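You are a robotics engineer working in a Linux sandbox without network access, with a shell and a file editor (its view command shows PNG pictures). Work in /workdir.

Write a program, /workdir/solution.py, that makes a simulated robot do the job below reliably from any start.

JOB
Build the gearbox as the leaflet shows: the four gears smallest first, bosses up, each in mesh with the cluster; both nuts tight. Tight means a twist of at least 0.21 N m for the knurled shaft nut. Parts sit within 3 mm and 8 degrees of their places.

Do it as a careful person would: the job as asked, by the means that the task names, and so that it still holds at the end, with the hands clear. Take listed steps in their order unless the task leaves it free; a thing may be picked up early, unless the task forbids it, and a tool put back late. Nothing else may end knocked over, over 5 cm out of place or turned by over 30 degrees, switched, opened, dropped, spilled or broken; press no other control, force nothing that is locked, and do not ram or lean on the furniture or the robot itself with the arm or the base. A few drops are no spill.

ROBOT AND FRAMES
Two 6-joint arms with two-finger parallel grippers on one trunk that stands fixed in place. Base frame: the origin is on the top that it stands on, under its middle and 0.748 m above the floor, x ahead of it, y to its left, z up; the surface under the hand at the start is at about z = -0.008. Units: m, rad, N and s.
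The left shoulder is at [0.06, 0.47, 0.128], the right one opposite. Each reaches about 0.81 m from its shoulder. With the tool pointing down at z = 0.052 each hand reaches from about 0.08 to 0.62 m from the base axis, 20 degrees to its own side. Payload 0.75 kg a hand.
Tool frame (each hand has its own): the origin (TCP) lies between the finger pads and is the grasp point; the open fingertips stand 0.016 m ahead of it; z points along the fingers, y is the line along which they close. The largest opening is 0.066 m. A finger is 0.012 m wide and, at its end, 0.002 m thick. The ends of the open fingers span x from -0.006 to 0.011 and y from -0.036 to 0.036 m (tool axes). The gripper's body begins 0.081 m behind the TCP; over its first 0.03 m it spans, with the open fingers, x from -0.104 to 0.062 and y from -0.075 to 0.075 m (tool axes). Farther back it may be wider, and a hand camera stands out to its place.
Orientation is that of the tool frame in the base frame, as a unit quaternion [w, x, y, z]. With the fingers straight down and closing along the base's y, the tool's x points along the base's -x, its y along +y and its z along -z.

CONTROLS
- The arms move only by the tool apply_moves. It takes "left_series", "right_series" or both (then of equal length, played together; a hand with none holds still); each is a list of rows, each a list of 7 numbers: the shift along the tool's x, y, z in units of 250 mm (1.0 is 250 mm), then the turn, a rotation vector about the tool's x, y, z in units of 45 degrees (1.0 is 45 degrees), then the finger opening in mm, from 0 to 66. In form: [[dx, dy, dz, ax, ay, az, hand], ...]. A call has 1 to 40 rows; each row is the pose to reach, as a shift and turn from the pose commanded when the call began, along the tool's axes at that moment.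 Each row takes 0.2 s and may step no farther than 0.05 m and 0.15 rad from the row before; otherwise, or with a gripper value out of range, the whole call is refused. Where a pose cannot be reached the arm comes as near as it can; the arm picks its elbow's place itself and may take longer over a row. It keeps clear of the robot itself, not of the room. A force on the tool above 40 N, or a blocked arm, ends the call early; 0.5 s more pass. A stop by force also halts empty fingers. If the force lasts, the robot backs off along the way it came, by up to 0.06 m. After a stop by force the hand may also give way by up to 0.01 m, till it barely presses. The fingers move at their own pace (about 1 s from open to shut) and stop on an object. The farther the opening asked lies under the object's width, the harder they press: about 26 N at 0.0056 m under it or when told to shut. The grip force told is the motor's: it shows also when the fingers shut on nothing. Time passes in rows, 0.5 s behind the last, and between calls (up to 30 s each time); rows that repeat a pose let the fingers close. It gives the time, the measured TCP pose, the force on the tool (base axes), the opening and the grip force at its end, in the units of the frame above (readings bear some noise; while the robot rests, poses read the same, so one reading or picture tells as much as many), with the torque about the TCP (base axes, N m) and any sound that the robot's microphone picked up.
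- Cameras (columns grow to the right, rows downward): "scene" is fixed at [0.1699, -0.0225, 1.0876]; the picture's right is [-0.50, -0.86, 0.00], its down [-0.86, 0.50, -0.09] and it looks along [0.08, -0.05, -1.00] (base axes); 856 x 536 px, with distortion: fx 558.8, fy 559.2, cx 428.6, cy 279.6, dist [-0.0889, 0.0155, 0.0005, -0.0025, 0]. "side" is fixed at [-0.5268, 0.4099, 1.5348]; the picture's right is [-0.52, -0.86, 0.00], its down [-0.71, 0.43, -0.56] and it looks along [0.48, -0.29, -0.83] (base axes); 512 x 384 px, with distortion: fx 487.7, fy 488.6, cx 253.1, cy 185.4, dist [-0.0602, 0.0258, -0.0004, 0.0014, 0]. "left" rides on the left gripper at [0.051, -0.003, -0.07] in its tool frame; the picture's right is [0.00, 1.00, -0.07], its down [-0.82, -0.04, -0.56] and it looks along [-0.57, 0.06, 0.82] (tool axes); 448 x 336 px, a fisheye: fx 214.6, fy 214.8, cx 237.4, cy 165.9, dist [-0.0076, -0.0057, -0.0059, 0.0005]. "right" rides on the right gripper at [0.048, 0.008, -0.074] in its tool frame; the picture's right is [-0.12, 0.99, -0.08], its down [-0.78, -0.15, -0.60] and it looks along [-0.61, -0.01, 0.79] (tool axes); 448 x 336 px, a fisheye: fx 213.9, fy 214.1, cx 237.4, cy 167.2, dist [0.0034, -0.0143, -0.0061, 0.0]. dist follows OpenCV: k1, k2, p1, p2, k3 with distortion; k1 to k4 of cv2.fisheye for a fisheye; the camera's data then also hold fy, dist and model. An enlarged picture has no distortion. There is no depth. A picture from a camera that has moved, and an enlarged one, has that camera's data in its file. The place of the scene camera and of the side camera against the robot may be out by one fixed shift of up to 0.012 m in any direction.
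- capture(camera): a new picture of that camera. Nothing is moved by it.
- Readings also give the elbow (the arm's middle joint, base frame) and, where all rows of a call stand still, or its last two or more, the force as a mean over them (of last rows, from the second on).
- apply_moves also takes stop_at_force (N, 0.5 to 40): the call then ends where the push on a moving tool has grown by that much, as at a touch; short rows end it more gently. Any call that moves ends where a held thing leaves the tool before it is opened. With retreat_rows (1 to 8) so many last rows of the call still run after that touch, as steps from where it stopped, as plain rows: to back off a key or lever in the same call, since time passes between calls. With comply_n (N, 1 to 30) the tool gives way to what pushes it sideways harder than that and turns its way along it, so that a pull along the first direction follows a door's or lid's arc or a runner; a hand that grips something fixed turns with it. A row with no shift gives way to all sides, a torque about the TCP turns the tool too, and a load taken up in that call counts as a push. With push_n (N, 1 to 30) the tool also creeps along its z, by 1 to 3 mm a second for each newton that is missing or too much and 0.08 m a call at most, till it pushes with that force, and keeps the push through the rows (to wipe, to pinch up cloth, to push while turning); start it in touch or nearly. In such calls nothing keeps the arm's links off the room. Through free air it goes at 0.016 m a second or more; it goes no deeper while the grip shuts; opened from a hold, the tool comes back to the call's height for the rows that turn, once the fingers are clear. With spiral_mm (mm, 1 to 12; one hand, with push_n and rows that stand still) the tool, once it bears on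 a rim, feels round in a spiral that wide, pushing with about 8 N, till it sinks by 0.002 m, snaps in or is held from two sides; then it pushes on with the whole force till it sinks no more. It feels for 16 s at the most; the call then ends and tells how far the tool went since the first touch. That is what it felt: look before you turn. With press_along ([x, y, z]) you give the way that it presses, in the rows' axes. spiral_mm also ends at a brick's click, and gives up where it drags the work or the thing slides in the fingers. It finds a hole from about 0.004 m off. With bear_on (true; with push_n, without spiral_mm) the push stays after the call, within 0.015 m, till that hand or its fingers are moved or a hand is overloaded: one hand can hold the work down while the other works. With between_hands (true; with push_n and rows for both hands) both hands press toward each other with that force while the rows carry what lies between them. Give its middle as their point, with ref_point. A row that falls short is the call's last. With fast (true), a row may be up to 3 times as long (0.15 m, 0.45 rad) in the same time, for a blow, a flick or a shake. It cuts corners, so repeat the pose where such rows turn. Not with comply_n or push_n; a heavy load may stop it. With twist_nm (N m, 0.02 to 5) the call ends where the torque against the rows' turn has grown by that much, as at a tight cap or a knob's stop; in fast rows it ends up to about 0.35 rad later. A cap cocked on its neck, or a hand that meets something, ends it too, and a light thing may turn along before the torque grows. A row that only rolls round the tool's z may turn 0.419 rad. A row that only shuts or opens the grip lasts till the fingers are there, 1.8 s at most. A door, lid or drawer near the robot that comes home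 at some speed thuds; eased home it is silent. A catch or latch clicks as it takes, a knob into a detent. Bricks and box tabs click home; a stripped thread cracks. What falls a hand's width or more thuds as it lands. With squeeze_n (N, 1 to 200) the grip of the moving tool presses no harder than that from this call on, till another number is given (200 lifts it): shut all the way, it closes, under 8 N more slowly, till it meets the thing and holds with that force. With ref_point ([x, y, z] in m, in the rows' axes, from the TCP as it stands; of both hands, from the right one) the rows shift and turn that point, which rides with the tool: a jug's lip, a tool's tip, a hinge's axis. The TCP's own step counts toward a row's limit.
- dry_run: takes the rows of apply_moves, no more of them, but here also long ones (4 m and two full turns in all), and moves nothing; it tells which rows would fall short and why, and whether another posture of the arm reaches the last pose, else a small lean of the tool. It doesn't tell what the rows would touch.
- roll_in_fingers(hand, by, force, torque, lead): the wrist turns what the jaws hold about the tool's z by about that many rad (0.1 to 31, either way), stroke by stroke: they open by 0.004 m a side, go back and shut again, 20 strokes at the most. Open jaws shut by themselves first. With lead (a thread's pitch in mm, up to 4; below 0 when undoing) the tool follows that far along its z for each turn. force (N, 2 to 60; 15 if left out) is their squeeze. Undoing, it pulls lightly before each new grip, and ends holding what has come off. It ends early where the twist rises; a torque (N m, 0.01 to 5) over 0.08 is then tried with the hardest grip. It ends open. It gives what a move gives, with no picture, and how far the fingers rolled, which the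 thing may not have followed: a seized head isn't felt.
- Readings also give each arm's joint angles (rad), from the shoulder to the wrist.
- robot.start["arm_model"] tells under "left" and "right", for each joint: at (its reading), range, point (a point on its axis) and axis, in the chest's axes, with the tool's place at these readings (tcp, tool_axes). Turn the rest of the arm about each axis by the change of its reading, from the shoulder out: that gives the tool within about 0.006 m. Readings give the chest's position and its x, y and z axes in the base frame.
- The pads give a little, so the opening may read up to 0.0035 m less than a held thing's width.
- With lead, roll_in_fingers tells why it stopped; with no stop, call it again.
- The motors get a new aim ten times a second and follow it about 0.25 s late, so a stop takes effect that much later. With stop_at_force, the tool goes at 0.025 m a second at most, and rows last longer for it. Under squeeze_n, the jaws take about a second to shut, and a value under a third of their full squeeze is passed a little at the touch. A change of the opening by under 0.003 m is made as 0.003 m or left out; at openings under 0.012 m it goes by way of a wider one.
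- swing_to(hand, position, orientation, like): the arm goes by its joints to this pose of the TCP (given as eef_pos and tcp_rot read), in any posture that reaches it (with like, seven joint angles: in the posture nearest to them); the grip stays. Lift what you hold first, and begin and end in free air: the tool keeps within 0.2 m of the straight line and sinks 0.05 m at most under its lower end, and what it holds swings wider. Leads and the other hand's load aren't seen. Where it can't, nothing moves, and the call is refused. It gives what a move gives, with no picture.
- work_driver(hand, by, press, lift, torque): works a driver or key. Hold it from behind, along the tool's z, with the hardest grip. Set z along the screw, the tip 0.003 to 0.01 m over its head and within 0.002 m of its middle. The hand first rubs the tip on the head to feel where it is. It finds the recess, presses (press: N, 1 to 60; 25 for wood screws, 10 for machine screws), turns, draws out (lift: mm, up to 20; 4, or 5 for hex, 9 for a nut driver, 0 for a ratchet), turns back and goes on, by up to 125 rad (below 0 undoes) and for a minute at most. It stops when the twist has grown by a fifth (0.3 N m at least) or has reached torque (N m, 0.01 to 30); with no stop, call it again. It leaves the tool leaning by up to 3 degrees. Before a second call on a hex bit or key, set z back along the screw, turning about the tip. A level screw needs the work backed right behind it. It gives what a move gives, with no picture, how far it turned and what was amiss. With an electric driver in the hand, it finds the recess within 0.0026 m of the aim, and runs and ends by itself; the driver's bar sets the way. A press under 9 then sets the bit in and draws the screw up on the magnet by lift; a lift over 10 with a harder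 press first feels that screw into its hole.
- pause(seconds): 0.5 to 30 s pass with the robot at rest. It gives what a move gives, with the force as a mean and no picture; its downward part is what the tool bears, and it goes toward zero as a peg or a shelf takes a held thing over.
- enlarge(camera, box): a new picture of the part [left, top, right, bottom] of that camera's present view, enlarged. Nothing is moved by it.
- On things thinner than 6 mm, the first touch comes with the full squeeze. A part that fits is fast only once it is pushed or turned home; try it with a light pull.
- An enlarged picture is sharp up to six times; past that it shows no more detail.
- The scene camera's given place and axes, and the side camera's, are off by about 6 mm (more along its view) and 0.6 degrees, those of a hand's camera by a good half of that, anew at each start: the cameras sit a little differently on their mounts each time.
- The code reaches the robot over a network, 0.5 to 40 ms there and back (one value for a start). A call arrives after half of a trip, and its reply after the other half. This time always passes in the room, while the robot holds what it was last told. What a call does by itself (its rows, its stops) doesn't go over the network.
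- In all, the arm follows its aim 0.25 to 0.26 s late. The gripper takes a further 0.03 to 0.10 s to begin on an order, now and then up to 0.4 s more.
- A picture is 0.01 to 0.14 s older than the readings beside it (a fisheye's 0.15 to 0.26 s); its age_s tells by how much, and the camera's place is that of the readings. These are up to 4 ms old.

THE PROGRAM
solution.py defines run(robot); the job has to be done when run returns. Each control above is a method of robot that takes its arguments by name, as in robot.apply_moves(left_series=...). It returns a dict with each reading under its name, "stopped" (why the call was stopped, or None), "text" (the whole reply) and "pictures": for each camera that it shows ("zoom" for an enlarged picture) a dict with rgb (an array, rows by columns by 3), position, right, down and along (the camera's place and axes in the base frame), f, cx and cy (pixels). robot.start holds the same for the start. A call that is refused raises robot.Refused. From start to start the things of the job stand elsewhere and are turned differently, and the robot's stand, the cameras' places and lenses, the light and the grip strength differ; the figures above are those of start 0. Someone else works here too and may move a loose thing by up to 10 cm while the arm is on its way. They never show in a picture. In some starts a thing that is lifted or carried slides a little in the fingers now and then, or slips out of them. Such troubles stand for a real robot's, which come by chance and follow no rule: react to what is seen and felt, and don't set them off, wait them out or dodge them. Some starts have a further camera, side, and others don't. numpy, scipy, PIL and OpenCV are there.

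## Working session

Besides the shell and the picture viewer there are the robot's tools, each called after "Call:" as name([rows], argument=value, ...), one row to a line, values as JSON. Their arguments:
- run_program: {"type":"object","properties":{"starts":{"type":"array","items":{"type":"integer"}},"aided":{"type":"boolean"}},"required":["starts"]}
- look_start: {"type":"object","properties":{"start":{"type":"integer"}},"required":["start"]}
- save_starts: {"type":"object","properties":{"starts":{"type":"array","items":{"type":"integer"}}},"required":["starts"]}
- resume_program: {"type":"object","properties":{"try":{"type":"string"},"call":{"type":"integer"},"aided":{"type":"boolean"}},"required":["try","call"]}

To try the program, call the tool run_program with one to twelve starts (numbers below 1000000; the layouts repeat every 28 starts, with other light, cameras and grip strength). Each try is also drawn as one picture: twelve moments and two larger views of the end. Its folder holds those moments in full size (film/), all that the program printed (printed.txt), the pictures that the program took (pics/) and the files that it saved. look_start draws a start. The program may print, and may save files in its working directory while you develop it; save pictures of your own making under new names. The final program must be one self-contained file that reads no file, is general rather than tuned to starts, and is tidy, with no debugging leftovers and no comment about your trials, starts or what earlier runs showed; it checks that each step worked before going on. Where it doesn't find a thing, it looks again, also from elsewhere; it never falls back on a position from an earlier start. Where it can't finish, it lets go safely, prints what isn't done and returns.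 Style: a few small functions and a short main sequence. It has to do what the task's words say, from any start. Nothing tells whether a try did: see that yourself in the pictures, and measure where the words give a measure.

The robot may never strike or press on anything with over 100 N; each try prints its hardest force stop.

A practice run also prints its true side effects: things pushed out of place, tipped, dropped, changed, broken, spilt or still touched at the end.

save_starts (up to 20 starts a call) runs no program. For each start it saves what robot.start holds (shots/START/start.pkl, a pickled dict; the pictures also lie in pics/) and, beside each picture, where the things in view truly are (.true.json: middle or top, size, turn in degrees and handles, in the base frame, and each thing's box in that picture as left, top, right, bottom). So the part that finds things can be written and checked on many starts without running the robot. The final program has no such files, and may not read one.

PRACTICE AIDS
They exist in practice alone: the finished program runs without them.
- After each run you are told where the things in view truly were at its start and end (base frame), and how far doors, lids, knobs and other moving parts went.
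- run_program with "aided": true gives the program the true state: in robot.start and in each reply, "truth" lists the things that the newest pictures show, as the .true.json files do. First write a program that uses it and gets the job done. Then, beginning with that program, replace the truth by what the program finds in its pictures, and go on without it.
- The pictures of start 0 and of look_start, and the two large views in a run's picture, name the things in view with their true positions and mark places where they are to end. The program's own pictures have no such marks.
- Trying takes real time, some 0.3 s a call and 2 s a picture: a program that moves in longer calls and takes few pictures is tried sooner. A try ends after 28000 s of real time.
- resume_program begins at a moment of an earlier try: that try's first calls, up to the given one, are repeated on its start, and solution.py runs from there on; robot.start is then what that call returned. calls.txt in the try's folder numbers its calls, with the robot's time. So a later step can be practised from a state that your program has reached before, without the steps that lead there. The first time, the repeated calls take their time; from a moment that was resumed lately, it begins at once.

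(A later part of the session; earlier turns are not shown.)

```bash
cd /workdir; awk '/plan second nut/{f=1} f' runs/025_start51/log.txt | cut -c1-220 | head -70; cat dev/rec.py; cat dev/q1.py
```

```text
[573] plan second nut 62 (27 10) right [ 30.    0.  187.   83.3] [  90. -212.]
[576]   inspect 0.63 [-0.5 -0.4] 
[576]   rivals ['13.5:0.25', '43:0.13', '47:0.13', '51:0.03', '50:0.13', '39:0.13', '13.8:0.62']
[578]    descend 0 [ 0.   0.4 -0. ]
[579]    descend 0 [-0.2  1.  -1.6]
[579]   at grip [-0.3  1.1 -1.6]
[582]    .. apply_moves {'stopped': 'stopped in row 9 (right hand): the held thing left the tool; the commanded pose is now the measured one', 'heard': 'thud'}
[582] SETBACK stopped in row 9 (right hand): the held thing left the tool; the comma [array([ 302.2, -137.3,  183.9])]
[596]   candidate 0.45 [ 454.  -181.    -3.2]
[605]   examine 0.44 [ 454.8 -179.8    0.8] [-3.4  0.3] ['', '', '']
[605]   candidate 0.42 [ 310.  -231.    -3.2]
[614]   examine 0.32 [ 310.  -228.2    2.4] [ 0.6 -7.3] ['', '', '']
[614]   candidate 0.37 [402.  537.   -3.2]
[624]   examine 0.40 [389.5 531.4   9.1] [24.5  1.7] ['', '', '']
[642]   candidate 0.38 [183.  -14.   31.2]
[652]   examine 0.30 [183.3 -26.4  -2.8] [0.8 1. ] ['', '', '']
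[652]   candidate 0.35 [430.  498.   -3.2]
[663]   examine 0.30 [411.4 500.1  30. ] [-18.3 -16.1] ['', '', '']
[663]   candidate 0.33 [ 266.  -139.    -3.2]
[673]   examine 0.16 [ 263.5 -138.4   -3.8] [12.8 17.3] ['', '', '']
[691]   candidate 0.39 [298.  -29.   16.4]
[700]   examine 0.31 [294.1 -18.6  -5.2] [1.  1.2] ['', '', '']
[700]   candidate 0.37 [237.  -70.   -3.2]
[709]   examine 0.21 [252.4 -84.2  52.8] [6.  6.6] ['', '', '']
[709]   candidate 0.37 [ 190.  -241.    31.2]
[718]   examine 0.31 [ 200.1 -235.     2.7] [-6.  -9.9] ['', '', '']
[718] SETBACK it is nowhere to be seen [array([ 209.4, -258.3,  181.4])]
[728]   candidate 0.45 [ 454.  -181.    -3.2]
[737]   examine 0.45 [ 457.2 -179.3    2.1] [-13.2  -1.5] ['', '', '']
[737]   candidate 0.41 [ 310.  -231.    -3.2]
[746]   examine 0.33 [ 309.7 -228.4    2.5] [ 1.6 -6.1] ['', '', '']
[746]   candidate 0.36 [402.  537.   -3.2]
[756]   examine 0.42 [389.3 531.3   9.2] [25.   2.1] ['', '', '']
[774]   candidate 0.38 [183.  -14.   31.2]
[784]   examine 0.30 [186.  -28.5   3.3] [-3.1 -0.6] ['', '', '']
[784]   candidate 0.36 [429.  498.   -3.2]
[795]   examine 0.30 [411.7 499.6  30.3] [-19.9 -15.1] ['', '', '']
[795]   candidate 0.33 [323.  401.   31.2]
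[804]   examine 0.36 [322.2 397.7  35.9] [-4.  -0.5] ['', '', '']
[823]   candidate 0.39 [237.  -70.   -3.2]
[832]   examine 0.19 [251.  -73.9  35.6] [-7.5 -7. ] ['', '', '']
[832]   candidate 0.39 [298.  -29.   16.4]
[841]   examine 0.31 [291.3 -21.4   3. ] [24.2  1.4] ['', '', '']
[841]   candidate 0.39 [ 190.  -241.    31.2]
[850]   examine 0.31 [ 201.5 -234.5    1.5] [ -7.2 -12.1] ['', '', '']
[850] SETBACK it is nowhere to be seen [array([ 208.9, -256.7,  179.9])]
[860]   candidate 0.45 [ 454.  -181.    -3.2]
[869]   examine 0.44 [ 454.7 -179.8   -3.3] [1.6 0.3] ['', '', '']
[869]   candidate 0.41 [ 310.  -231.    -3.2]
[878]   examine 0.32 [ 310.4 -228.2    2.3] [-0.8 -7.7] ['', '', '']
[878]   candidate 0.37 [402.  537.   -3.2]
[888]   examine 0.41 [389.9 532.3   5.3] [24.7  0.1] ['', '', '']
[906]   candidate 0.35 [430.  498.   -3.2]
[915]   examine 0.29 [413.9 495.9  31.7] [-30.4  -0.9] ['', '', '']
[915]   candidate 0.35 [183.  -14.   31.2]
[925]   examine 0.30 [176.4 -32.1  -1.8] [19.5 16. ] ['', '', '']
[925]   candidate 0.33 [323.  401.   31.2]
[936]   examine 0.36 [320.8 397.7  36.2] [ 3.  -0.4] ['', '', '']
[955]   candidate 0.39 [295.  -20.   -3.2]
[964]   examine 0.31 [294.2 -18.7  -4.2] [ 0.2 -0.2] ['', '', '']
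[964]   candidate 0.37 [ 190.  -241.    31.2]
[973]   examine 0.31 [ 201.5 -235.2    1.8] [-6.8 -9.2] ['', '', '']
[973]   candidate 0.36 [237.  -69.   -3.2]
[982]   examine 0.22 [250.8 -82.9  53.3] [7.7 1.4] ['', '', '']
[982] SETBACK it is nowhere to be seen [array([ 278.5, -105. ,  183.2])]
[992]   candidate 0.45 [ 454.  -181.    -3.2]
[1001]   examine 0.44 [ 454.8 -180.1    1. ] [-3.   1.5] ['', '', '']
[1001]   candidate 0.41 [ 310.  -231.    -3.2]
[1010]   examine 0.32 [ 310.2 -228.3    2.3] [-0.1 -7. ] ['', '', '']
[1010]   candidate 0.37 [402.  537.   -3.2]

# ---- development recorder ----
import pickle as _pk, time as _tm, os as _os
np.set_printoptions(precision=1, suppress=True, linewidth=200)
_log = open('log.txt', 'w'); _state = {}
def log(*a): print(f"[{_state['rec'].n:3d}]" if _state else '', *a, file=_log, flush=True)
def shot(name, view, edges, size=360):
    """Overlay picture, and the view's pose for offline work."""
    _os.makedirs('ov', exist_ok=True); n = _state['rec'].n
    p = view.project(edges.mean(1)); k = size / max(view.size)
    im = cv2.resize(view.colour, None, fx=k * 2, fy=k * 2, interpolation=cv2.INTER_CUBIC).clip(0, 255).astype(np.uint8)
    for q in np.clip((p + .5) * k * 2 - .5, -99, 9999): cv2.circle(im, tuple((q * 16).astype(int).tolist()), 16, (0, 255, 0), -1, cv2.LINE_AA, 4)
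    cv2.imwrite(f'ov/{n:04d}_{name}.jpg', im[..., ::-1])
    with open('views.pkl', 'ab') as f: _pk.dump((n, name, view.pose), f)
    return ''
def checkpoint(name, kit, arms):
    log('=====', name, _state['rec'].clock)
    plain = lambda o: {k: v for k, v in o.__dict__.items() if isinstance(v, (float, int, bool, str, tuple, type(None))) or isinstance(v, np.ndarray) and v.size < 5e5}
    with open('state.pkl', 'ab') as f: _pk.dump((_state['rec'].n, name, plain(kit), plain(kit.bench), [plain(p) for p in kit.parts], [plain(a) for a in arms]), f)
class Rec:
    def __init__(s, robot):
        s._r, s.start, s.Refused, s.n, s.clock = robot, robot.start, robot.Refused, 0, 0
        s._f = open('calls.pkl', 'wb'); s._dump('start', {}, robot.start, 0); _state['rec'] = s
    def _dump(s, name, kw, r, dt):
        r = dict(r); r['pictures'] = {c: {k: v for k, v in p.items() if k != 'rgb'} for c, p in r.get('pictures', {}).items()}
        _pk.dump((s.n, name, kw, r, dt), s._f); s._f.flush()
    def __getattr__(s, name):
        def call(**kw):
            t = _tm.time(); s.n += 1
            try: r = getattr(s._r, name)(**kw)
            except s.Refused as e:
                s._dump(name, kw, {'refused': str(e)}, 0); log('REFUSED', name, e); raise
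            s._dump(name, kw, r, _tm.time() - t); s.last = r; s.clock = r.get('clock', s.clock)
            odd = {k: v for k, v in r.items() if v is not None and not k.startswith(('left_', 'right_', 'left joints', 'right joints', 'chest', 'text', 'pict', 'truth', 'clock', 'taken')) and 'times' not in k and not k.startswith(('stops so', 'stopped in'))}
            if odd and name != 'dry_run': log('   ..', name, odd)
            return r
        return call
from lib import *
def armfor(d,side):
    R=Replay('/workdir/runs/'+d); S=unpickle(f'/workdir/runs/{d}/state.pkl'); a=Arm(R,side,None); a.flaws=S[0][5][side=='right']['flaws']; return R,a
if __name__=='__main__':
  np.set_printoptions(precision=1)
  d,side,i0,i1=sys.argv[1:5]; R,a=armfor(d,side)
  for i in range(int(i0),int(i1)):
    n,nm,kw,r=R.L[i][:4]
    if nm=='apply_moves' and side+'_series' in kw:
        a.note(r); print(n,a.pose[:3,3]*1e3,np.round(a.joints*1e3).astype(int),len(kw[side+'_series']),r[side+'_force'],r['clock'],f's{a.stretch(a.pose):.3f} w{a.width*1e3:.1f}',[k for k in kw if 'series' not in k],r['text'][:int(sys.argv[5])] if len(sys.argv)>5 and ('reach' in r['text'] or r['stopped']) else '')
```

```bash
cd /workdir; ls runs/025_start51/ov | grep -E "^0(605|737|869)"; cat dev/mont.py; python dev/mont.py 2>&1 | head -3; cd dev; python q1.py 025_start48 right 396 412 400; python q1.py 025_start51 right 574 584 300
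```

```text
0605_examine0.jpg
0605_examine1.jpg
0605_examine2.jpg
0737_examine0.jpg
0737_examine1.jpg
0737_examine2.jpg
0869_examine0.jpg
0869_examine1.jpg
0869_examine2.jpg
import sys
from PIL import Image, ImageDraw
def mont(files, cols, out='/workdir/pics/m.png', scale=1.0, crop=None, label=True):
    ims=[]
    for f in files:
        m=Image.open(f).convert('RGB') if isinstance(f,str) else (f if isinstance(f,Image.Image) else Image.fromarray(f).convert('RGB'))
        if crop: m=m.crop(crop)
        if scale!=1: m=m.resize((int(m.width*scale),int(m.height*scale)),Image.LANCZOS)
        if label and isinstance(f,str): ImageDraw.Draw(m).text((3,3),'/'.join(f.split('/')[-3:]).replace('/pics',''),fill=(255,255,0))
        ims.append(m)
    w=max(m.width for m in ims); h=max(m.height for m in ims)
    W=Image.new('RGB',(w*cols,h*((len(ims)+cols-1)//cols)))
    for i,m in enumerate(ims): W.paste(m,((i%cols)*w,(i//cols)*h))
    W.save(out)
if __name__=='__main__':
    mont(sys.argv[4:],int(sys.argv[2]),'/workdir/pics/'+sys.argv[1]+'.png',float(sys.argv[3]))
Traceback (most recent call last):
  File "/workdir/dev/mont.py", line 16, in <module>
    mont(sys.argv[4:],int(sys.argv[2]),'/workdir/pics/'+sys.argv[1]+'.png',float(sys.argv[3]))
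397 [  75.7 -131.5  194.2] [ 1538   -52  1745   -59  1484 -1169] 40 [0.5, -12.0, -4.9] 721.6 s0.712 w66.0 [] 
398 [ 69.7 -65.8  59.2] [ 1561   288  1769   -63  1123 -1580] 11 [-0.9, 2.6, 5.8] 724.3 s0.703 w66.0 [] 
401 [ 69.3 -65.7  58.9] [ 1560   288  1769   -59  1121 -1580] 2 [-0.7, 2.9, 6.0] 726.8 s0.703 w40.1 ['squeeze_n'] 
402 [ 69.7 -64.   31.8] [ 1559   336  1799   -59  1042 -1578] 4 [-0.6, 2.9, 6.2] 728.1 s0.693 w40.1 [] 
403 [ 69.5 -65.5  14.9] [ 1560   363  1822   -59   992 -1571] 3 [0.4, 2.6, 5.4] 729.3 s0.684 w40.1 [] 
404 [ 69.7 -65.6  14.1] [ 1559   363  1826   -59   985 -1569] 2 [2.3, 6.1, 6.4] 730.4 s0.683 w25.5 ['squeeze_n'] 
405 [ 69.2 -65.7  14. ] [ 1560   364  1826   -58   986 -1571] 2 [-0.2, 4.3, 4.3] 731.5 s0.683 w40.5 ['squeeze_n'] 
406 [ 69.5 -66.1  12.6] [ 1559   364  1832   -58   977 -1300] 1 [0.6, 3.6, 4.6] 732.2 s0.681 w40.5 [] clock: 732.2
left_eef_pos: [0.1191, 0.7382, 0.3161]
left_tcp_rot: [-0.008, -0.612, 0.791, 0.002]
left_force: [-1.7, -9.4, -10.5]
left_ft_torque: [0.4, -0.15, -0.05]
left_gripper_width: 0.066
left_finger_force: 0.1
left_joint angles: [-1.346, -0.234, 0.0, 1.527, -0.014, 1.859, -0.031]
left_elbow: [0.057, 0.459, 0.434]
right_eef_pos: [0.0742, -0.0704, 0.0123]
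right_tcp_rot: [0.012, 0.992, -0.125, 0.
407 [ 69.  -66.2  12.5] [ 1559   364  1832   -54   977 -1297] 2 [0.0, 2.3, 2.6] 733.5 s0.681 w25.5 ['squeeze_n'] 
408 [ 69.  -66.6  12.5] [ 1559   364  1831   -54   980 -1299] 5 [-0.2, -1.8, 0.3] 734.3 s0.681 w25.5 [] clock: 734.3
left_eef_pos: [0.1191, 0.7382, 0.3161]
left_tcp_rot: [-0.008, -0.612, 0.791, 0.002]
left_force: [-1.8, -9.7, -9.4]
left_ft_torque: [0.42, -0.17, -0.05]
left_gripper_width: 0.066
left_finger_force: 0.1
left_joint angles: [-1.346, -0.234, 0.0, 1.527, -0.014, 1.859, -0.031]
left_elbow: [0.057, 0.459, 0.434]
right_eef_pos: [0.0737, -0.0709, 0.0122]
right_tcp_rot: [0.014, 0.992, -0.126, 0.
409 [ 69.  -66.6  12.5] [ 1559   364  1831   -54   980 -1299] 2 [-1.0, -0.8, 0.7] 735.2 s0.681 w25.5 ['squeeze_n'] 
410 [ 69.  -66.6  12.5] [ 1559   364  1831   -54   980 -1299] 27 [0.4, -1.7, 1.6] 736.0 s0.681 w25.5 [] clock: 736.0
left_eef_pos: [0.1191, 0.7382, 0.3161]
left_tcp_rot: [-0.008, -0.612, 0.791, 0.002]
left_force: [-1.9, -9.4, -10.0]
left_ft_torque: [0.44, -0.15, -0.06]
left_gripper_width: 0.066
left_finger_force: 0.1
left_joint angles: [-1.346, -0.234, 0.0, 1.527, -0.014, 1.859, -0.031]
left_elbow: [0.057, 0.459, 0.434]
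right_eef_pos: [0.0737, -0.0709, 0.0122]
right_tcp_rot: [0.014, 0.992, -0.126, 0
411 [ 69.  -66.6  12.5] [ 1559   364  1831   -54   980 -1299] 2 [-0.9, -1.6, 0.1] 737.0 s0.681 w25.5 ['squeeze_n'] 
574 [ 336.8 -122.5   55.9] [  768   684  1202   288  1687 -2517] 34 [4.9, 4.5, 6.3] 889.2 s0.877 w65.5 [] 
577 [ 336.5 -122.3   55.2] [  768   686  1202   288  1687 -2517] 2 [3.5, 3.8, 5.0] 891.8 s0.877 w41.6 ['squeeze_n'] 
578 [ 337.8 -122.9   30.7] [  767   716  1232   283  1625 -2538] 4 [3.7, 3.8, 5.6] 893.1 s0.869 w41.6 [] 
579 [ 338.1 -123.6   14.6] [  762   737  1251   290  1587 -2552] 3 [13.6, 12.5, 13.6] 894.2 s0.865 w41.6 [] 
580 [ 338.2 -124.7   14.4] [  760   737  1253   290  1587 -2548] 2 [8.7, 6.3, 13.5] 895.6 s0.864 w26.2 ['squeeze_n'] 
581 [ 337.5 -124.9   54.6] [  762   682  1211   288  1684 -2517] 5 [-4.0, -2.9, -9.6] 897.1 s0.875 w26.2 [] 
582 [ 302.2 -137.3  183.9] [  755   384  1274   395  1812 -2203] 30 [-1.2, -0.7, -0.9] 900.0 s0.859 w0.0 [] clock: 900.0
left_eef_pos: [0.1216, 0.7371, 0.3134]
left_tcp_rot: [0.011, -0.609, 0.793, -0.012]
left_force: [-0.3, -0.8, -1.1]
left_ft_torque: [0.18, -0.12, -0.03]
left_gripper_width: 0.0486
left_finger_force: 0.0
left_joint angles: [-1.368, -0.244, 0.0, 1.548, 0.035, 1.841, -0.049]
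left_elbow: [0.
583 [ 302.2 -137.3  183.9] [  756   384  1274   394  1812 -2203] 2 [-1.5, -2.5, -0.3] 900.9 s0.859 w0.0 ['squeeze_n'] 
```

```bash
cd /workdir; python dev/mont.py m 3 0.7 runs/025_start51/ov/0605_examine*.jpg; ls runs/025_start51/ runs/025_start51/film | head -40
```

```text
runs/025_start51/:
calls.pkl
calls.txt
film
film.png
log.txt
ov
pics
printed.txt
solution.py
state.pkl
views.pkl

runs/025_start51/film:
00_0s.png
01_51s.png
02_179s.png
03_282s.png
04_536s.png
05_824s.png
06_1143s.png
07_1412s.png
08_1976s.png
09_2457s.png
10_3201s.png
11_3284s.png
```

View /workdir/pics/m.png

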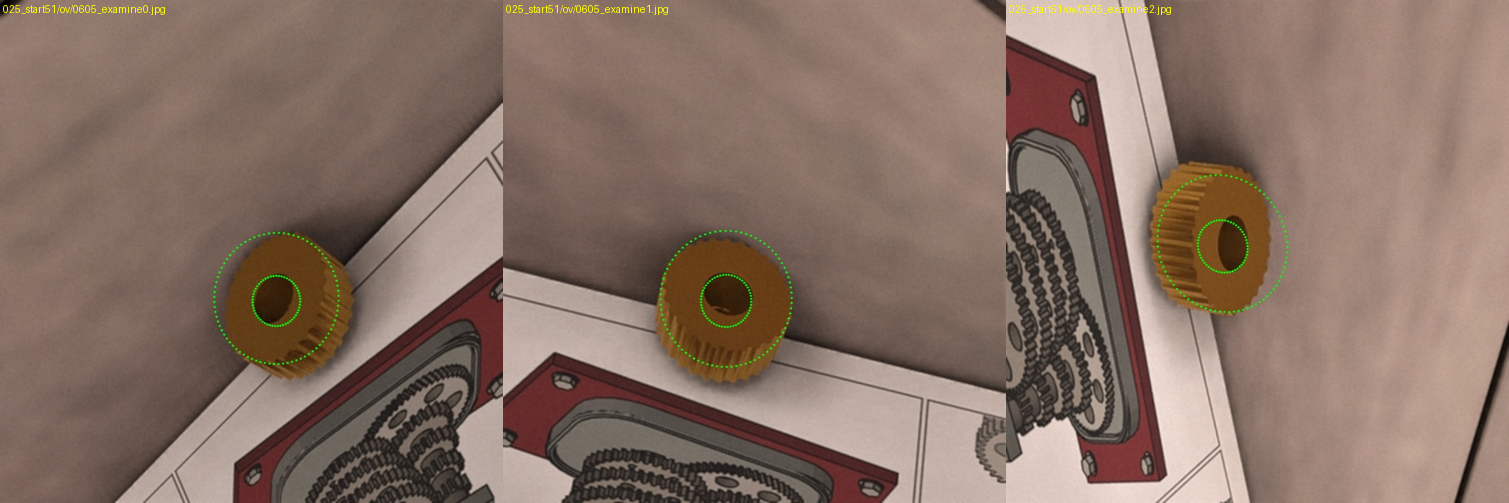

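```bash
cd /workdir; for d in runs/0*; do if [ -f $d/log.txt ]; then n=$(grep -c "SETBACK.*left the tool" $d/log.txt); if [ $n -gt 0 ]; then echo "$d $n $(grep END $d/log.txt | cut -c1-60)"; awk '/=====/{p=$3" "$4} /plan /{pl=$0} /SETBACK.*left the tool/{print "    ", p, substr($0,1,6), substr($0,index($0,"[array")); f=1} f&&/examine/{print "        ", substr($0,1,70); f=0}' $d/log.txt; fi; fi; done | tail -70; ls runs | wc -l
```

```text
runs/011_start0 2 
     large gear [262]  [262] SETBACK the right arm stopped: stopped in row 8 (right hand): the held thing left the tool; the commanded pose is now the measured one
     black shim [345]  [345] SETBACK the right arm stopped: stopped in row 3 (right hand): the held thing left the tool; the commanded pose is now the measured one
runs/011_start2 1 
     largest gear [237]  [237] SETBACK the right arm stopped: stopped in row 4 (right hand): the held thing left the tool; the commanded pose is now the measured one
runs/018_start56 2 [579] END [] 1105.9
     smallest gear [189]  [array([152.7,  -3.8, 133.5])]
         [208]   examine 0.70 [151.8  -5.4  -3.5] [0.4 1. ] ['', '', '']
     small gear [253]  [array([ 401.1, -452.8,   65.4])]
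         [272]   examine 0.74 [ 399.3 -453.3   -5.5] [-0.   0.2] ['', '', '']
runs/021_start77 1 [2549] END ['second nut'] 1121.8
     small gear [249]  [array([352.6, 200.3,  64.5])]
         [271]   examine 0.67 [348.5 205.1  -6. ] [-0.3 -0.2] ['', '', '']
runs/023_start34 1 [1016] END [] 1516.9
     bridge 678.3 [582]  [array([ 324.5, -136.9,  146.6])]
         [604]   examine 0.82 [ 350.2 -145.1  -10.5] [ 1.4 -0.3] ['', '', '']
runs/023_start36 1 [752] END [] 1291.0
     smallest gear [192]  [array([ 248.1, -378.9,  193.6])]
         [214]   examine 0.74 [ 246.1 -422.4   -1.9] [-0.  -0.3] ['', '', '']
runs/023_start40 1 [805] END [] 1310.7
     large gear [445]  [array([ 234.6, -344.2,  147.8])]
         [467]   examine 0.78 [ 233.8 -346.8   -6.9] [-0.1 -0.4] ['', '', '']
runs/023_start43 1 [677] END [] 1285.8
     black shim [405]  [array([213. , -94.9, 185.1])]
         [427]   examine 0.65 [ 162.6 -100.3    0.6] [1.8 1.1] ['', '', '']
runs/023_start47 1 
     large gear [405]  [array([ 236.3, -196.9,  177.9])]
runs/024_start42 3 
     ===== bronze [ 84]  [array([ 275. , -114.3,  123.1])]
         [108]   examine 0.75 [ 413.4 -398.    -9.4] [-0.7  2.2] ['', '', '']
     ===== bronze [117]  [array([ 399.7, -375.2,  175.3])]
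         [139]   examine 0.77 [ 432.8 -512.7   -8.9] [0.2 1.6] ['', '', '']
     gear cluster [218]  [array([ 274.8, -116.1,  246.7])]
runs/024_start85 1 [648] END [] 1103.3 471 MB
     large gear [289]  [array([ 380.5, -332.8,   65.8])]
         [311]   examine 0.75 [ 381.3 -334.8   -2.5] [-0.  0.] ['', '', '']
runs/025_start42 1 [706] END [] 1281.3 487 MB
     large gear [291]  [array([462.3, 180.5,  60.4])]
         [313]   examine 0.76 [466.5 187.1 -10.5] [ 0.4 -0.4] ['', '', '']
runs/025_start45 1 [634] END [] 1033.6 501 MB
     second nut [493]  [array([ 358.8, -170.7,  175.7])]
         [515]   examine 0.76 [ 331.2 -190.    -0.2] [ 3. -2.] ['', '', '']
runs/025_start51 1 [1511] END ['second nut'] 3284.4 489 MB
     second nut [582]  [array([ 302.2, -137.3,  183.9])]
         [605]   examine 0.44 [ 454.8 -179.8    0.8] [-3.4  0.3] ['', '', '']
63
```

```bash
cd /workdir/dev; cat p3_sight.py; cat resume.py; cat exp5.py; cat lib.py
```

```text
# ---------------------------------------------------------------- shapes, and how they are found in pictures

def loop(z, radius, straight=(0, 0), middle=(0, 0)):
    """The short edges, as pairs of points, that make up a level circle or a box with rounded corners."""
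    angles = (np.arange(97) + 0.5) * np.pi / 48
    way = np.c_[np.cos(angles), np.sin(angles)]
    corners = np.c_[way * radius + np.sign(way) * straight + middle, np.full(97, z)]
    length = np.r_[0, np.cumsum(norm(np.diff(corners, axis=0), axis=1))]
    marks = np.linspace(0, length[-1], int(length[-1] / 2) + 40)
    points = np.transpose([np.interp(marks, length, column) for column in corners.T])
    return np.stack([points[:-1], points[1:]], 1)


def flanks(z, count, radius):
    """The edges of a ring of teeth where they cross the pitch circle."""
    angles = (np.arange(2 * count) + 0.5) * np.pi / count
    way = np.c_[np.cos(angles), np.sin(angles), 0 * angles]
    return np.stack([way * (radius - 0.5), way * (radius + 0.5)], 1) + UP * z


@dataclass(eq=False)
class Shape:
    """A kind of thing, in millimetres at the kit's nominal size, about the middle of its underside."""
    loops: list
    radius: float
    height: float
    width: float = 0       # where the fingers hold it
    tips: float = 0        # and how high their tips then are
    teeth: tuple = ()      # height, count, pitch radius
    feet: tuple = ()       # lower edges of its walls, running with the outside on their right
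    round: bool = True

    @property
    def small(self):
        """Small parts are plain rings, which can be taken for each other or for a gear's boss."""
        return self.radius < 19

    def seen_from(self, view, pose, unit):
        """The shape with those of its lower edges that face the camera."""
        eye = apply(inv(pose), view.pose[:3, 3]) / unit
        facing = [foot[np.cross(eye - foot[:, 0], foot[:, 1] - foot[:, 0])[:, 2] > 0] for foot in self.feet]
        return replace(self, loops=self.loops + facing, feet=())

    def plain(self):
        """The shape for slanting views, in which a gear's boss is a surer mark than its teeth."""
        return replace(self, teeth=(), radius=20) if self.loops is BOSS else self

    def edges(self, unit):
        return np.concatenate(self.loops + ([flanks(*self.teeth)] if self.teeth else [])) * unit


def ring(bore, radius, height, tips, *feet):
    return Shape([loop(height, bore), loop(height, radius)], radius, height, 2 * radius, tips, feet=feet)


def gear(count):
    return Shape(BOSS, count + 2, 18, 38.4, 10, (8.5, count, count))


BOSS = [loop(17.7, 9.95), loop(18.2, 13.1), loop(18.2, 16.85), loop(17.7, 18.8)]
WASHER = ring(6.1, 14, 3, -6, loop(0.3, 14), loop(0.3, 6.1)[:, ::-1])
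SHIM = ring(10.3, 18, 3, -6, loop(0.3, 18), loop(0.3, 10.3)[:, ::-1])
COLLAR = ring(9.85, 13.5, 14, 2, loop(0.6, 13.5))
NUT = ring(5.3, 13.8, 14, 2, loop(2.5, 13.8))
CLUSTER = Shape([loop(86, 5.9), loop(86, 8.2)], 44, 86, 18.3, 77, (7.3, 55, 42.6))
BRIDGE = Shape([loop(12, 1, (47, 15)), loop(12, 5.9, middle=(30, 0)), loop(12, 5.9, middle=(-30, 0))],
               51, 12, 32, 2, feet=(loop(0, 1, (47, 15)),), round=False)
THIN, THICK, THREAD_TOP, STUD_TOP = 30, -30, 132, 136.7
STUDS = [loop(STUD_TOP, 4.05, middle=(shaft, 0)) for shaft in (THIN, THICK)]
SHAFTS = Shape(STUDS + [loop(108.5, 9.5, middle=(THICK, 0)), loop(111.5, 7.6, middle=(THICK, 0))], 40, STUD_TOP)
PLATE = Shape([loop(10, 1, (118.5, 68), (-2.2, 0)), loop(21, 30.5, (53, 24), (-2, 0))], 141, 22, round=False)
BOLTS = [loop(11.9, 8.4, middle=bolt) for bolt in product((-108.4, 104.5), (-56.25, 56.25))]
LANDMARKS = np.concatenate(PLATE.loops[:1] + BOLTS + STUDS)


def edge_field(colour):
    """Each cell's edge direction as a complex number with the angle doubled, so that light and dark may swap."""
    smooth = blur(colour, 0.7)
    slope = (cv2.Sobel(smooth, -1, 0, 1) + 1j * cv2.Sobel(smooth, -1, 1, 0)) / 8
    strength = np.sqrt((abs(slope) ** 2).mean(2)) + 1e-6
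    return (slope ** 2).mean(2) / (strength * (strength + 0.04))


def correlate(field, cells, weights):
    """For each cell of a field, the weighted mean of the field at the given offsets from it."""
    half = int(abs(cells).max()) + 2
    kernel = np.zeros((2 * half + 1,) * 2, np.float32)
    for corner in product((0, 1), repeat=2):
        near = np.floor(cells).astype(int) + corner
        np.add.at(kernel, tuple((near + half).T), weights * np.prod(1 - abs(near - cells), 1) / len(cells))
    return cv2.filter2D(field.astype(np.float32), -1, kernel, borderType=cv2.BORDER_CONSTANT)


@dataclass
class Sighting:
    score: float
    pose: np.ndarray
    eye: np.ndarray


def best_of(sightings):
    return max(sightings, key=lambda sighting: sighting.score)


class Search:
    """How well a shape would fit a view at each place near the origin of a plane, standing on that plane."""

    def __init__(self, view, shape, unit, plane, reach, pitch, yaws=(0,)):
        self.view, self.unit, self.plane, self.pitch, self.top = view, unit, plane, pitch, shape.height * unit
        half = np.ceil((np.ones(2) * reach + shape.radius * unit) / pitch + 2) * pitch
        self.places = level_grid(-half, half, 0, pitch)
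        self.score, self.yaw = self.match_loops(shape.loops, yaws)
        if shape.teeth:
            wave = self.match_teeth(*shape.teeth)
            self.score, self.yaw = 0.5 * self.score + 0.8 * abs(wave), np.angle(wave) / shape.teeth[1]
        self.score[(abs(self.places[..., :2]) > reach).any(-1)] = 0

    def level(self, z):
        return self.view.flatten(apply(self.plane, self.places + UP * z * self.unit))

    def match_loops(self, loops, yaws):
        edges, levels = np.concatenate(loops), []
        for z in np.unique(edges[:, 0, 2]):
            colour, seen = self.level(z)
            levels.append((edge_field(colour) * seen, edges[edges[:, 0, 2] == z] @ [1, 1j, 0]))
        best, best_yaw = -1, 0
        for yaw in yaws:
            score = 0
            for field, ends in levels:
                ends = ends * np.exp(1j * yaw) * self.unit / self.pitch
                middles, normals = ends.mean(1), -np.exp(2j * np.angle(ends[:, 1] - ends[:, 0])) * len(ends) / len(edges)
                cells = np.c_[middles.real, middles.imag]
                score = score + correlate(field.real, cells, normals.real) + correlate(field.imag, cells, normals.imag)
            best, best_yaw = np.maximum(score, best), np.where(score > best, yaw, best_yaw)
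        return best, best_yaw

    def match_teeth(self, z, count, radius):
        colour, seen = self.level(z)
        grey = colour.mean(2)
        stripes = np.tanh((grey - blur(grey, 2 * MM / self.pitch)) / 0.08) * seen
        angles = np.arange(12 * count) * np.pi / (6 * count)
        cells = np.c_[np.cos(angles), np.sin(angles)] * radius * self.unit / self.pitch
        return correlate(stripes, cells, np.cos(count * angles)) + 1j * correlate(stripes, cells, np.sin(count * angles))

    def apart(self, pose, height):
        """For each place, how far the shape's top would be seen from the top of a thing of that pose and height."""
        eye, top = apply(inv(self.plane), [self.view.pose[:3, 3], apply(pose, UP * height * self.unit)])
        return norm((self.places - meet_level(eye, top - eye, self.top))[..., :2], axis=-1)

    def best(self, weight=1.0):
        score = self.score * weight
        cell = np.unravel_index(score.argmax(), score.shape)
        return Sighting(score[cell], self.plane @ frame(self.places[cell], UP * self.yaw[cell]), self.view.pose[:3, 3])


def search_together(views, *arguments):
    """A search in which several views have to agree."""
    searches = [Search(view, *arguments) for view in views]
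    searches[0].score = np.mean([search.score for search in searches], axis=0)
    return searches[0]


def trace(view, edges, reach):
    """Looks across each edge for its image. Returns the pixels found, and normals as long as each find is sure."""
    ends = view.project(edges)
    middles, along = ends.mean(1), ends[:, 1] - ends[:, 0]
    normals = along[:, ::-1] * [1, -1] / norm(along, axis=1, keepdims=True)
    offsets = np.arange(-2 * reach, 2 * reach + 0.1, 0.2)
    profiles = sample(blur(view.colour, 0.6), middles[:, None] + normals[:, None] * offsets[:, None])
    slope = norm(np.gradient(cv2.GaussianBlur(profiles, (15, 1), 2.5), 0.2, axis=1), axis=2)
    peak = np.pad((slope[:, 1:-1] > slope[:, :-2]) & (slope[:, 1:-1] >= slope[:, 2:]), ((0, 0), (1, 1)))
    sureness = peak * slope / (slope + 12) * np.exp(-0.5 * (offsets / reach) ** 2) * (view.margin(middles) > 2)[:, None]
    return middles + normals * offsets[sureness.argmax(1), None], normals * sureness.max(1)[:, None]


def fit_edges(views, edges, guess, spread, start=None):
    """Fits a thing's edges to views. spread: how far its pose, in its own axes, and its size may be off the guess."""
    def placed(x, points):
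        return apply(guess @ twist(x), points * (1 + x[6]))

    def errors(x):
        points = placed(x, edges.mean(1))
        return np.concatenate([((view.project(points) - pixels) * normals).sum(1)
                               for view, (pixels, normals) in zip(views, traces)])[:, None] / 0.5

    x = np.r_[untwist(inv(guess) @ (guess if start is None else start)), 0]
    for reach in (4, 3, 2, 1.5, 1.5):
        traces = [trace(view, placed(x, edges), reach) for view in views]
        x = robust_fit(errors, np.array(spread) + 1e-6, (reach, reach * 0.7), x)
    return guess @ twist(x), 1 + x[6]

def restore(robot, folder, name):
    import pickle
    from PIL import Image
    folder = '/workdir/runs/' + folder
    first = pickle.load(open(folder + '/calls.pkl', 'rb'))[3]
    for c, p in first['pictures'].items():
        p['rgb'] = np.array(Image.open(f'{folder}/pics/000_{c}.png').convert('RGB'))
    now, robot.start = robot.start, first
    f = open(folder + '/state.pkl', 'rb')
    while True:
        n, nm, K, B, P, A = pickle.load(f)
        if nm == name: break
    bench = Bench(robot); bench.__dict__.update(B)
    arms = [Arm(robot, side, bench) for side in ('left', 'right')]
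    arms[0].other, arms[1].other = arms[::-1]
    kit = Kit(bench); kit.__dict__.update(K); kit.spots = level_grid(bench.LOW, bench.HIGH, bench.z, MM)[::3, ::3]
    for p, d in zip(kit.parts, P): p.__dict__.update({k: v for k, v in d.items() if k in ('pose', 'tight')})
    now = robot.pause(seconds=0.5)
    for a, d in zip(arms, A):
        a.__dict__.update(d); a.note(now); a.opening = 0 if now[f'{a.side}_finger_force'] > 5 else a.width
        a.parked = abs(a.pose[1, 3]) > 0.65
    return kit, arms


def run(robot):
    import pickle
    robot = Rec(robot); kit, arms = restore(robot, '018_start64', 'bronze washer'); left, right = arms
    out = {}
    for arm, bearing in ((right, 0), (right, 45), (right, 90)):
        arm.travel(pointing_down(arm.shoulder + level_way(bearing * DEG) * 0.25 + UP * 0.07, bearing * DEG))
        here = next(iter(arm.commands([])))[0]
        for z, roll, tilt, opening in product((-5, 25, 60), (0, 30, 60, 90, 120, 150, 170), (0, 15, 30, 45), (40, 0)):
            if (bearing or not opening) and z > 0 or bearing and not opening: continue
            def pose(r, z):
                xy = (arm.shoulder + level_way(bearing * DEG) * r * MM)[:2]
                return pointing_down([*xy, z * MM], bearing * DEG, -tilt * DEG) @ frame((0, 0, -FINGERTIP), UP * -roll * DEG)
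            poses = [pose(240, 180), pose(240, z), pose(60, z)]
            rows = [[*(untwist(inv(here) @ p) / ([.25] * 3 + [np.pi / 4] * 3)).tolist(), float(opening)] for p in poses]
            try: reply = robot._r.dry_run(**{arm.side + '_series': rows})['text']
            except robot.Refused as e: reply = 'REFUSED ' + str(e)
            out[bearing, z, opening, roll, tilt] = reply
    pickle.dump(out, open('dry.pkl', 'wb'))
import pickle, sys, time
from util import *
import os
for _f in ('p1_base.py','p2_arm.py','p3_sight.py','p4_plan.py','p5_job.py'):
    if os.path.exists('/workdir/dev/'+_f): exec(compile(open('/workdir/dev/'+_f).read(),_f,'exec'))
np.set_printoptions(precision=2, suppress=True, linewidth=200)
def oldview(d):
    v=View.__new__(View); v.colour=np.exp(d['colour'])-12; v.focal=np.ones(2)*d['focal']; v.centre=d['centre']; v.pose=d['pose']; v.lens=None; return v
def loadv(s):
    V,SP,z=pickle.load(open(f'views_{s}.pkl','rb')); return [(t,oldview(d)) for t,d in V],z
def overlay(v,pts,size=440,margin=12,col=(0,255,0)):
    p=v.project(pts.reshape(-1,3)); c=(p.min(0)+p.max(0))/2; h=min((p.max(0)-p.min(0)).max()/2+margin,max(v.size)*.6); k=size/2/h
    im=cv2.warpAffine(v.colour,np.array([[k,0,size/2-k*c[0]],[0,k,size/2-k*c[1]]]),(size,size),flags=cv2.INTER_CUBIC).clip(0,255).astype(np.uint8)
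    for q in ((p-c)*k+size/2): cv2.circle(im,tuple((q*16).astype(int).tolist()),14,col,-1,cv2.LINE_AA,4)
    return im
SH={'bronze washer':WASHER,'black shim':SHIM,'spacer collar':COLLAR,'knurled shaft nut':NUT,'stepped gear cluster':CLUSTER,'bearing bridge':BRIDGE,'smallest gear':gear(37),'small gear':gear(41),'large gear':gear(45),'largest gear':gear(48)}
def log(*a): print(*a)
def bench_from(d,z=None,tiles=None):
    R=Replay('/workdir/runs/'+d); B=Bench(R); B.z=-.008 if z is None else z; B.photograph(); return R,B
def showmap(B,K=None):
    im=np.clip(np.exp(B.colour)-12,0,255).astype(np.uint8).copy()
    if K is not None:
        for m,c in ((K.to_clutter,(0,255,255)),(K.to_tall,(255,0,255))):
            for q in cv2.findContours(np.uint8(m<=0),cv2.RETR_LIST,cv2.CHAIN_APPROX_NONE)[0]: cv2.polylines(im,[q*K.CELL],True,c)
        for p in K.parts:
            if p.pose is not None:
                q=((meet_level(B.view.pose[:3,3],p.pose[:3,3]+UP*min(p.shape.height,14)*K.unit-B.view.pose[:3,3],B.z)[:2]-B.LOW)*1e3).astype(int)[::-1].tolist()
                cv2.circle(im,q,int(p.shape.radius+6),(0,255,0),2); cv2.putText(im,p.name,(q[0]+20,q[1]-15),0,.6,(255,255,0),2)
    return im
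def unpickle(f):
    L=[]; f=open(f,'rb')
    while True:
        try: L.append(pickle.load(f))
        except Exception: return L
def shots(d,name):
    """(call, view, checkpoint) of the overlay pictures of that name."""
    R=Replay('/workdir/runs/'+d); S=unpickle(f'/workdir/runs/{d}/state.pkl')
    for n,nm,pose in unpickle(f'/workdir/runs/{d}/views.pkl'):
        if nm==name:
            v=View(next(iter(R.get(n)['pictures'].values()))); v.pose=pose
            yield n,v,[s for s in S if s[0]<n][-1]
```

```bash
cd /workdir; ls runs/025_start39/film runs/025_start48/film; cat dev/q7.py; python - <<'E'
from PIL import Image
im=Image.open('/workdir/runs/025_start48/film.png'); print(im.size)
E
```

```text
runs/025_start39/film:
00_0s.png
01_27s.png
02_64s.png
03_86s.png
04_143s.png
05_211s.png
06_295s.png
07_364s.png
08_449s.png
09_556s.png
10_788s.png
11_834s.png

runs/025_start48/film:
00_0s.png
01_27s.png
02_59s.png
03_81s.png
04_108s.png
05_192s.png
06_256s.png
07_328s.png
08_411s.png
09_510s.png
10_677s.png
11_779s.png
from lib import *
def kitfor(d,name=None):
    R=Replay('/workdir/runs/'+d); S=unpickle(f'/workdir/runs/{d}/state.pkl'); s=[s for s in S if name in (None,s[1])][0]
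    B=Bench(R); B.__dict__.update(s[3]); B.photograph(); K=Kit(B); K.__dict__.update(s[2]); K.spots=B.grid[::3,::3]
    for p,x in zip(K.parts,s[4]): p.pose=x['pose']
    A=[Arm(R,x,B) for x in('left','right')]
    for a,x in zip(A,s[5]): a.__dict__.update(x)
    A[0].other,A[1].other=A[::-1]
    return R,K,A
if __name__=='__main__':
    R,K,A=kitfor(sys.argv[1]); im=showmap(K.bench,K)
    if len(sys.argv)>2:
        a=A[sys.argv[2]=='right']; a.note(R.L[int(sys.argv[3])][3])
        for q in apply(a.pose,hand_points(a.width)): cv2.circle(im,((q[:2]-K.bench.LOW)*1e3).astype(int)[::-1].tolist(),3,(255,0,0),-1)
    Image.fromarray(cv2.resize(im,None,fx=.7,fy=.7,interpolation=cv2.INTER_AREA)).save('/workdir/pics/a.png')
(1280, 1000)
```

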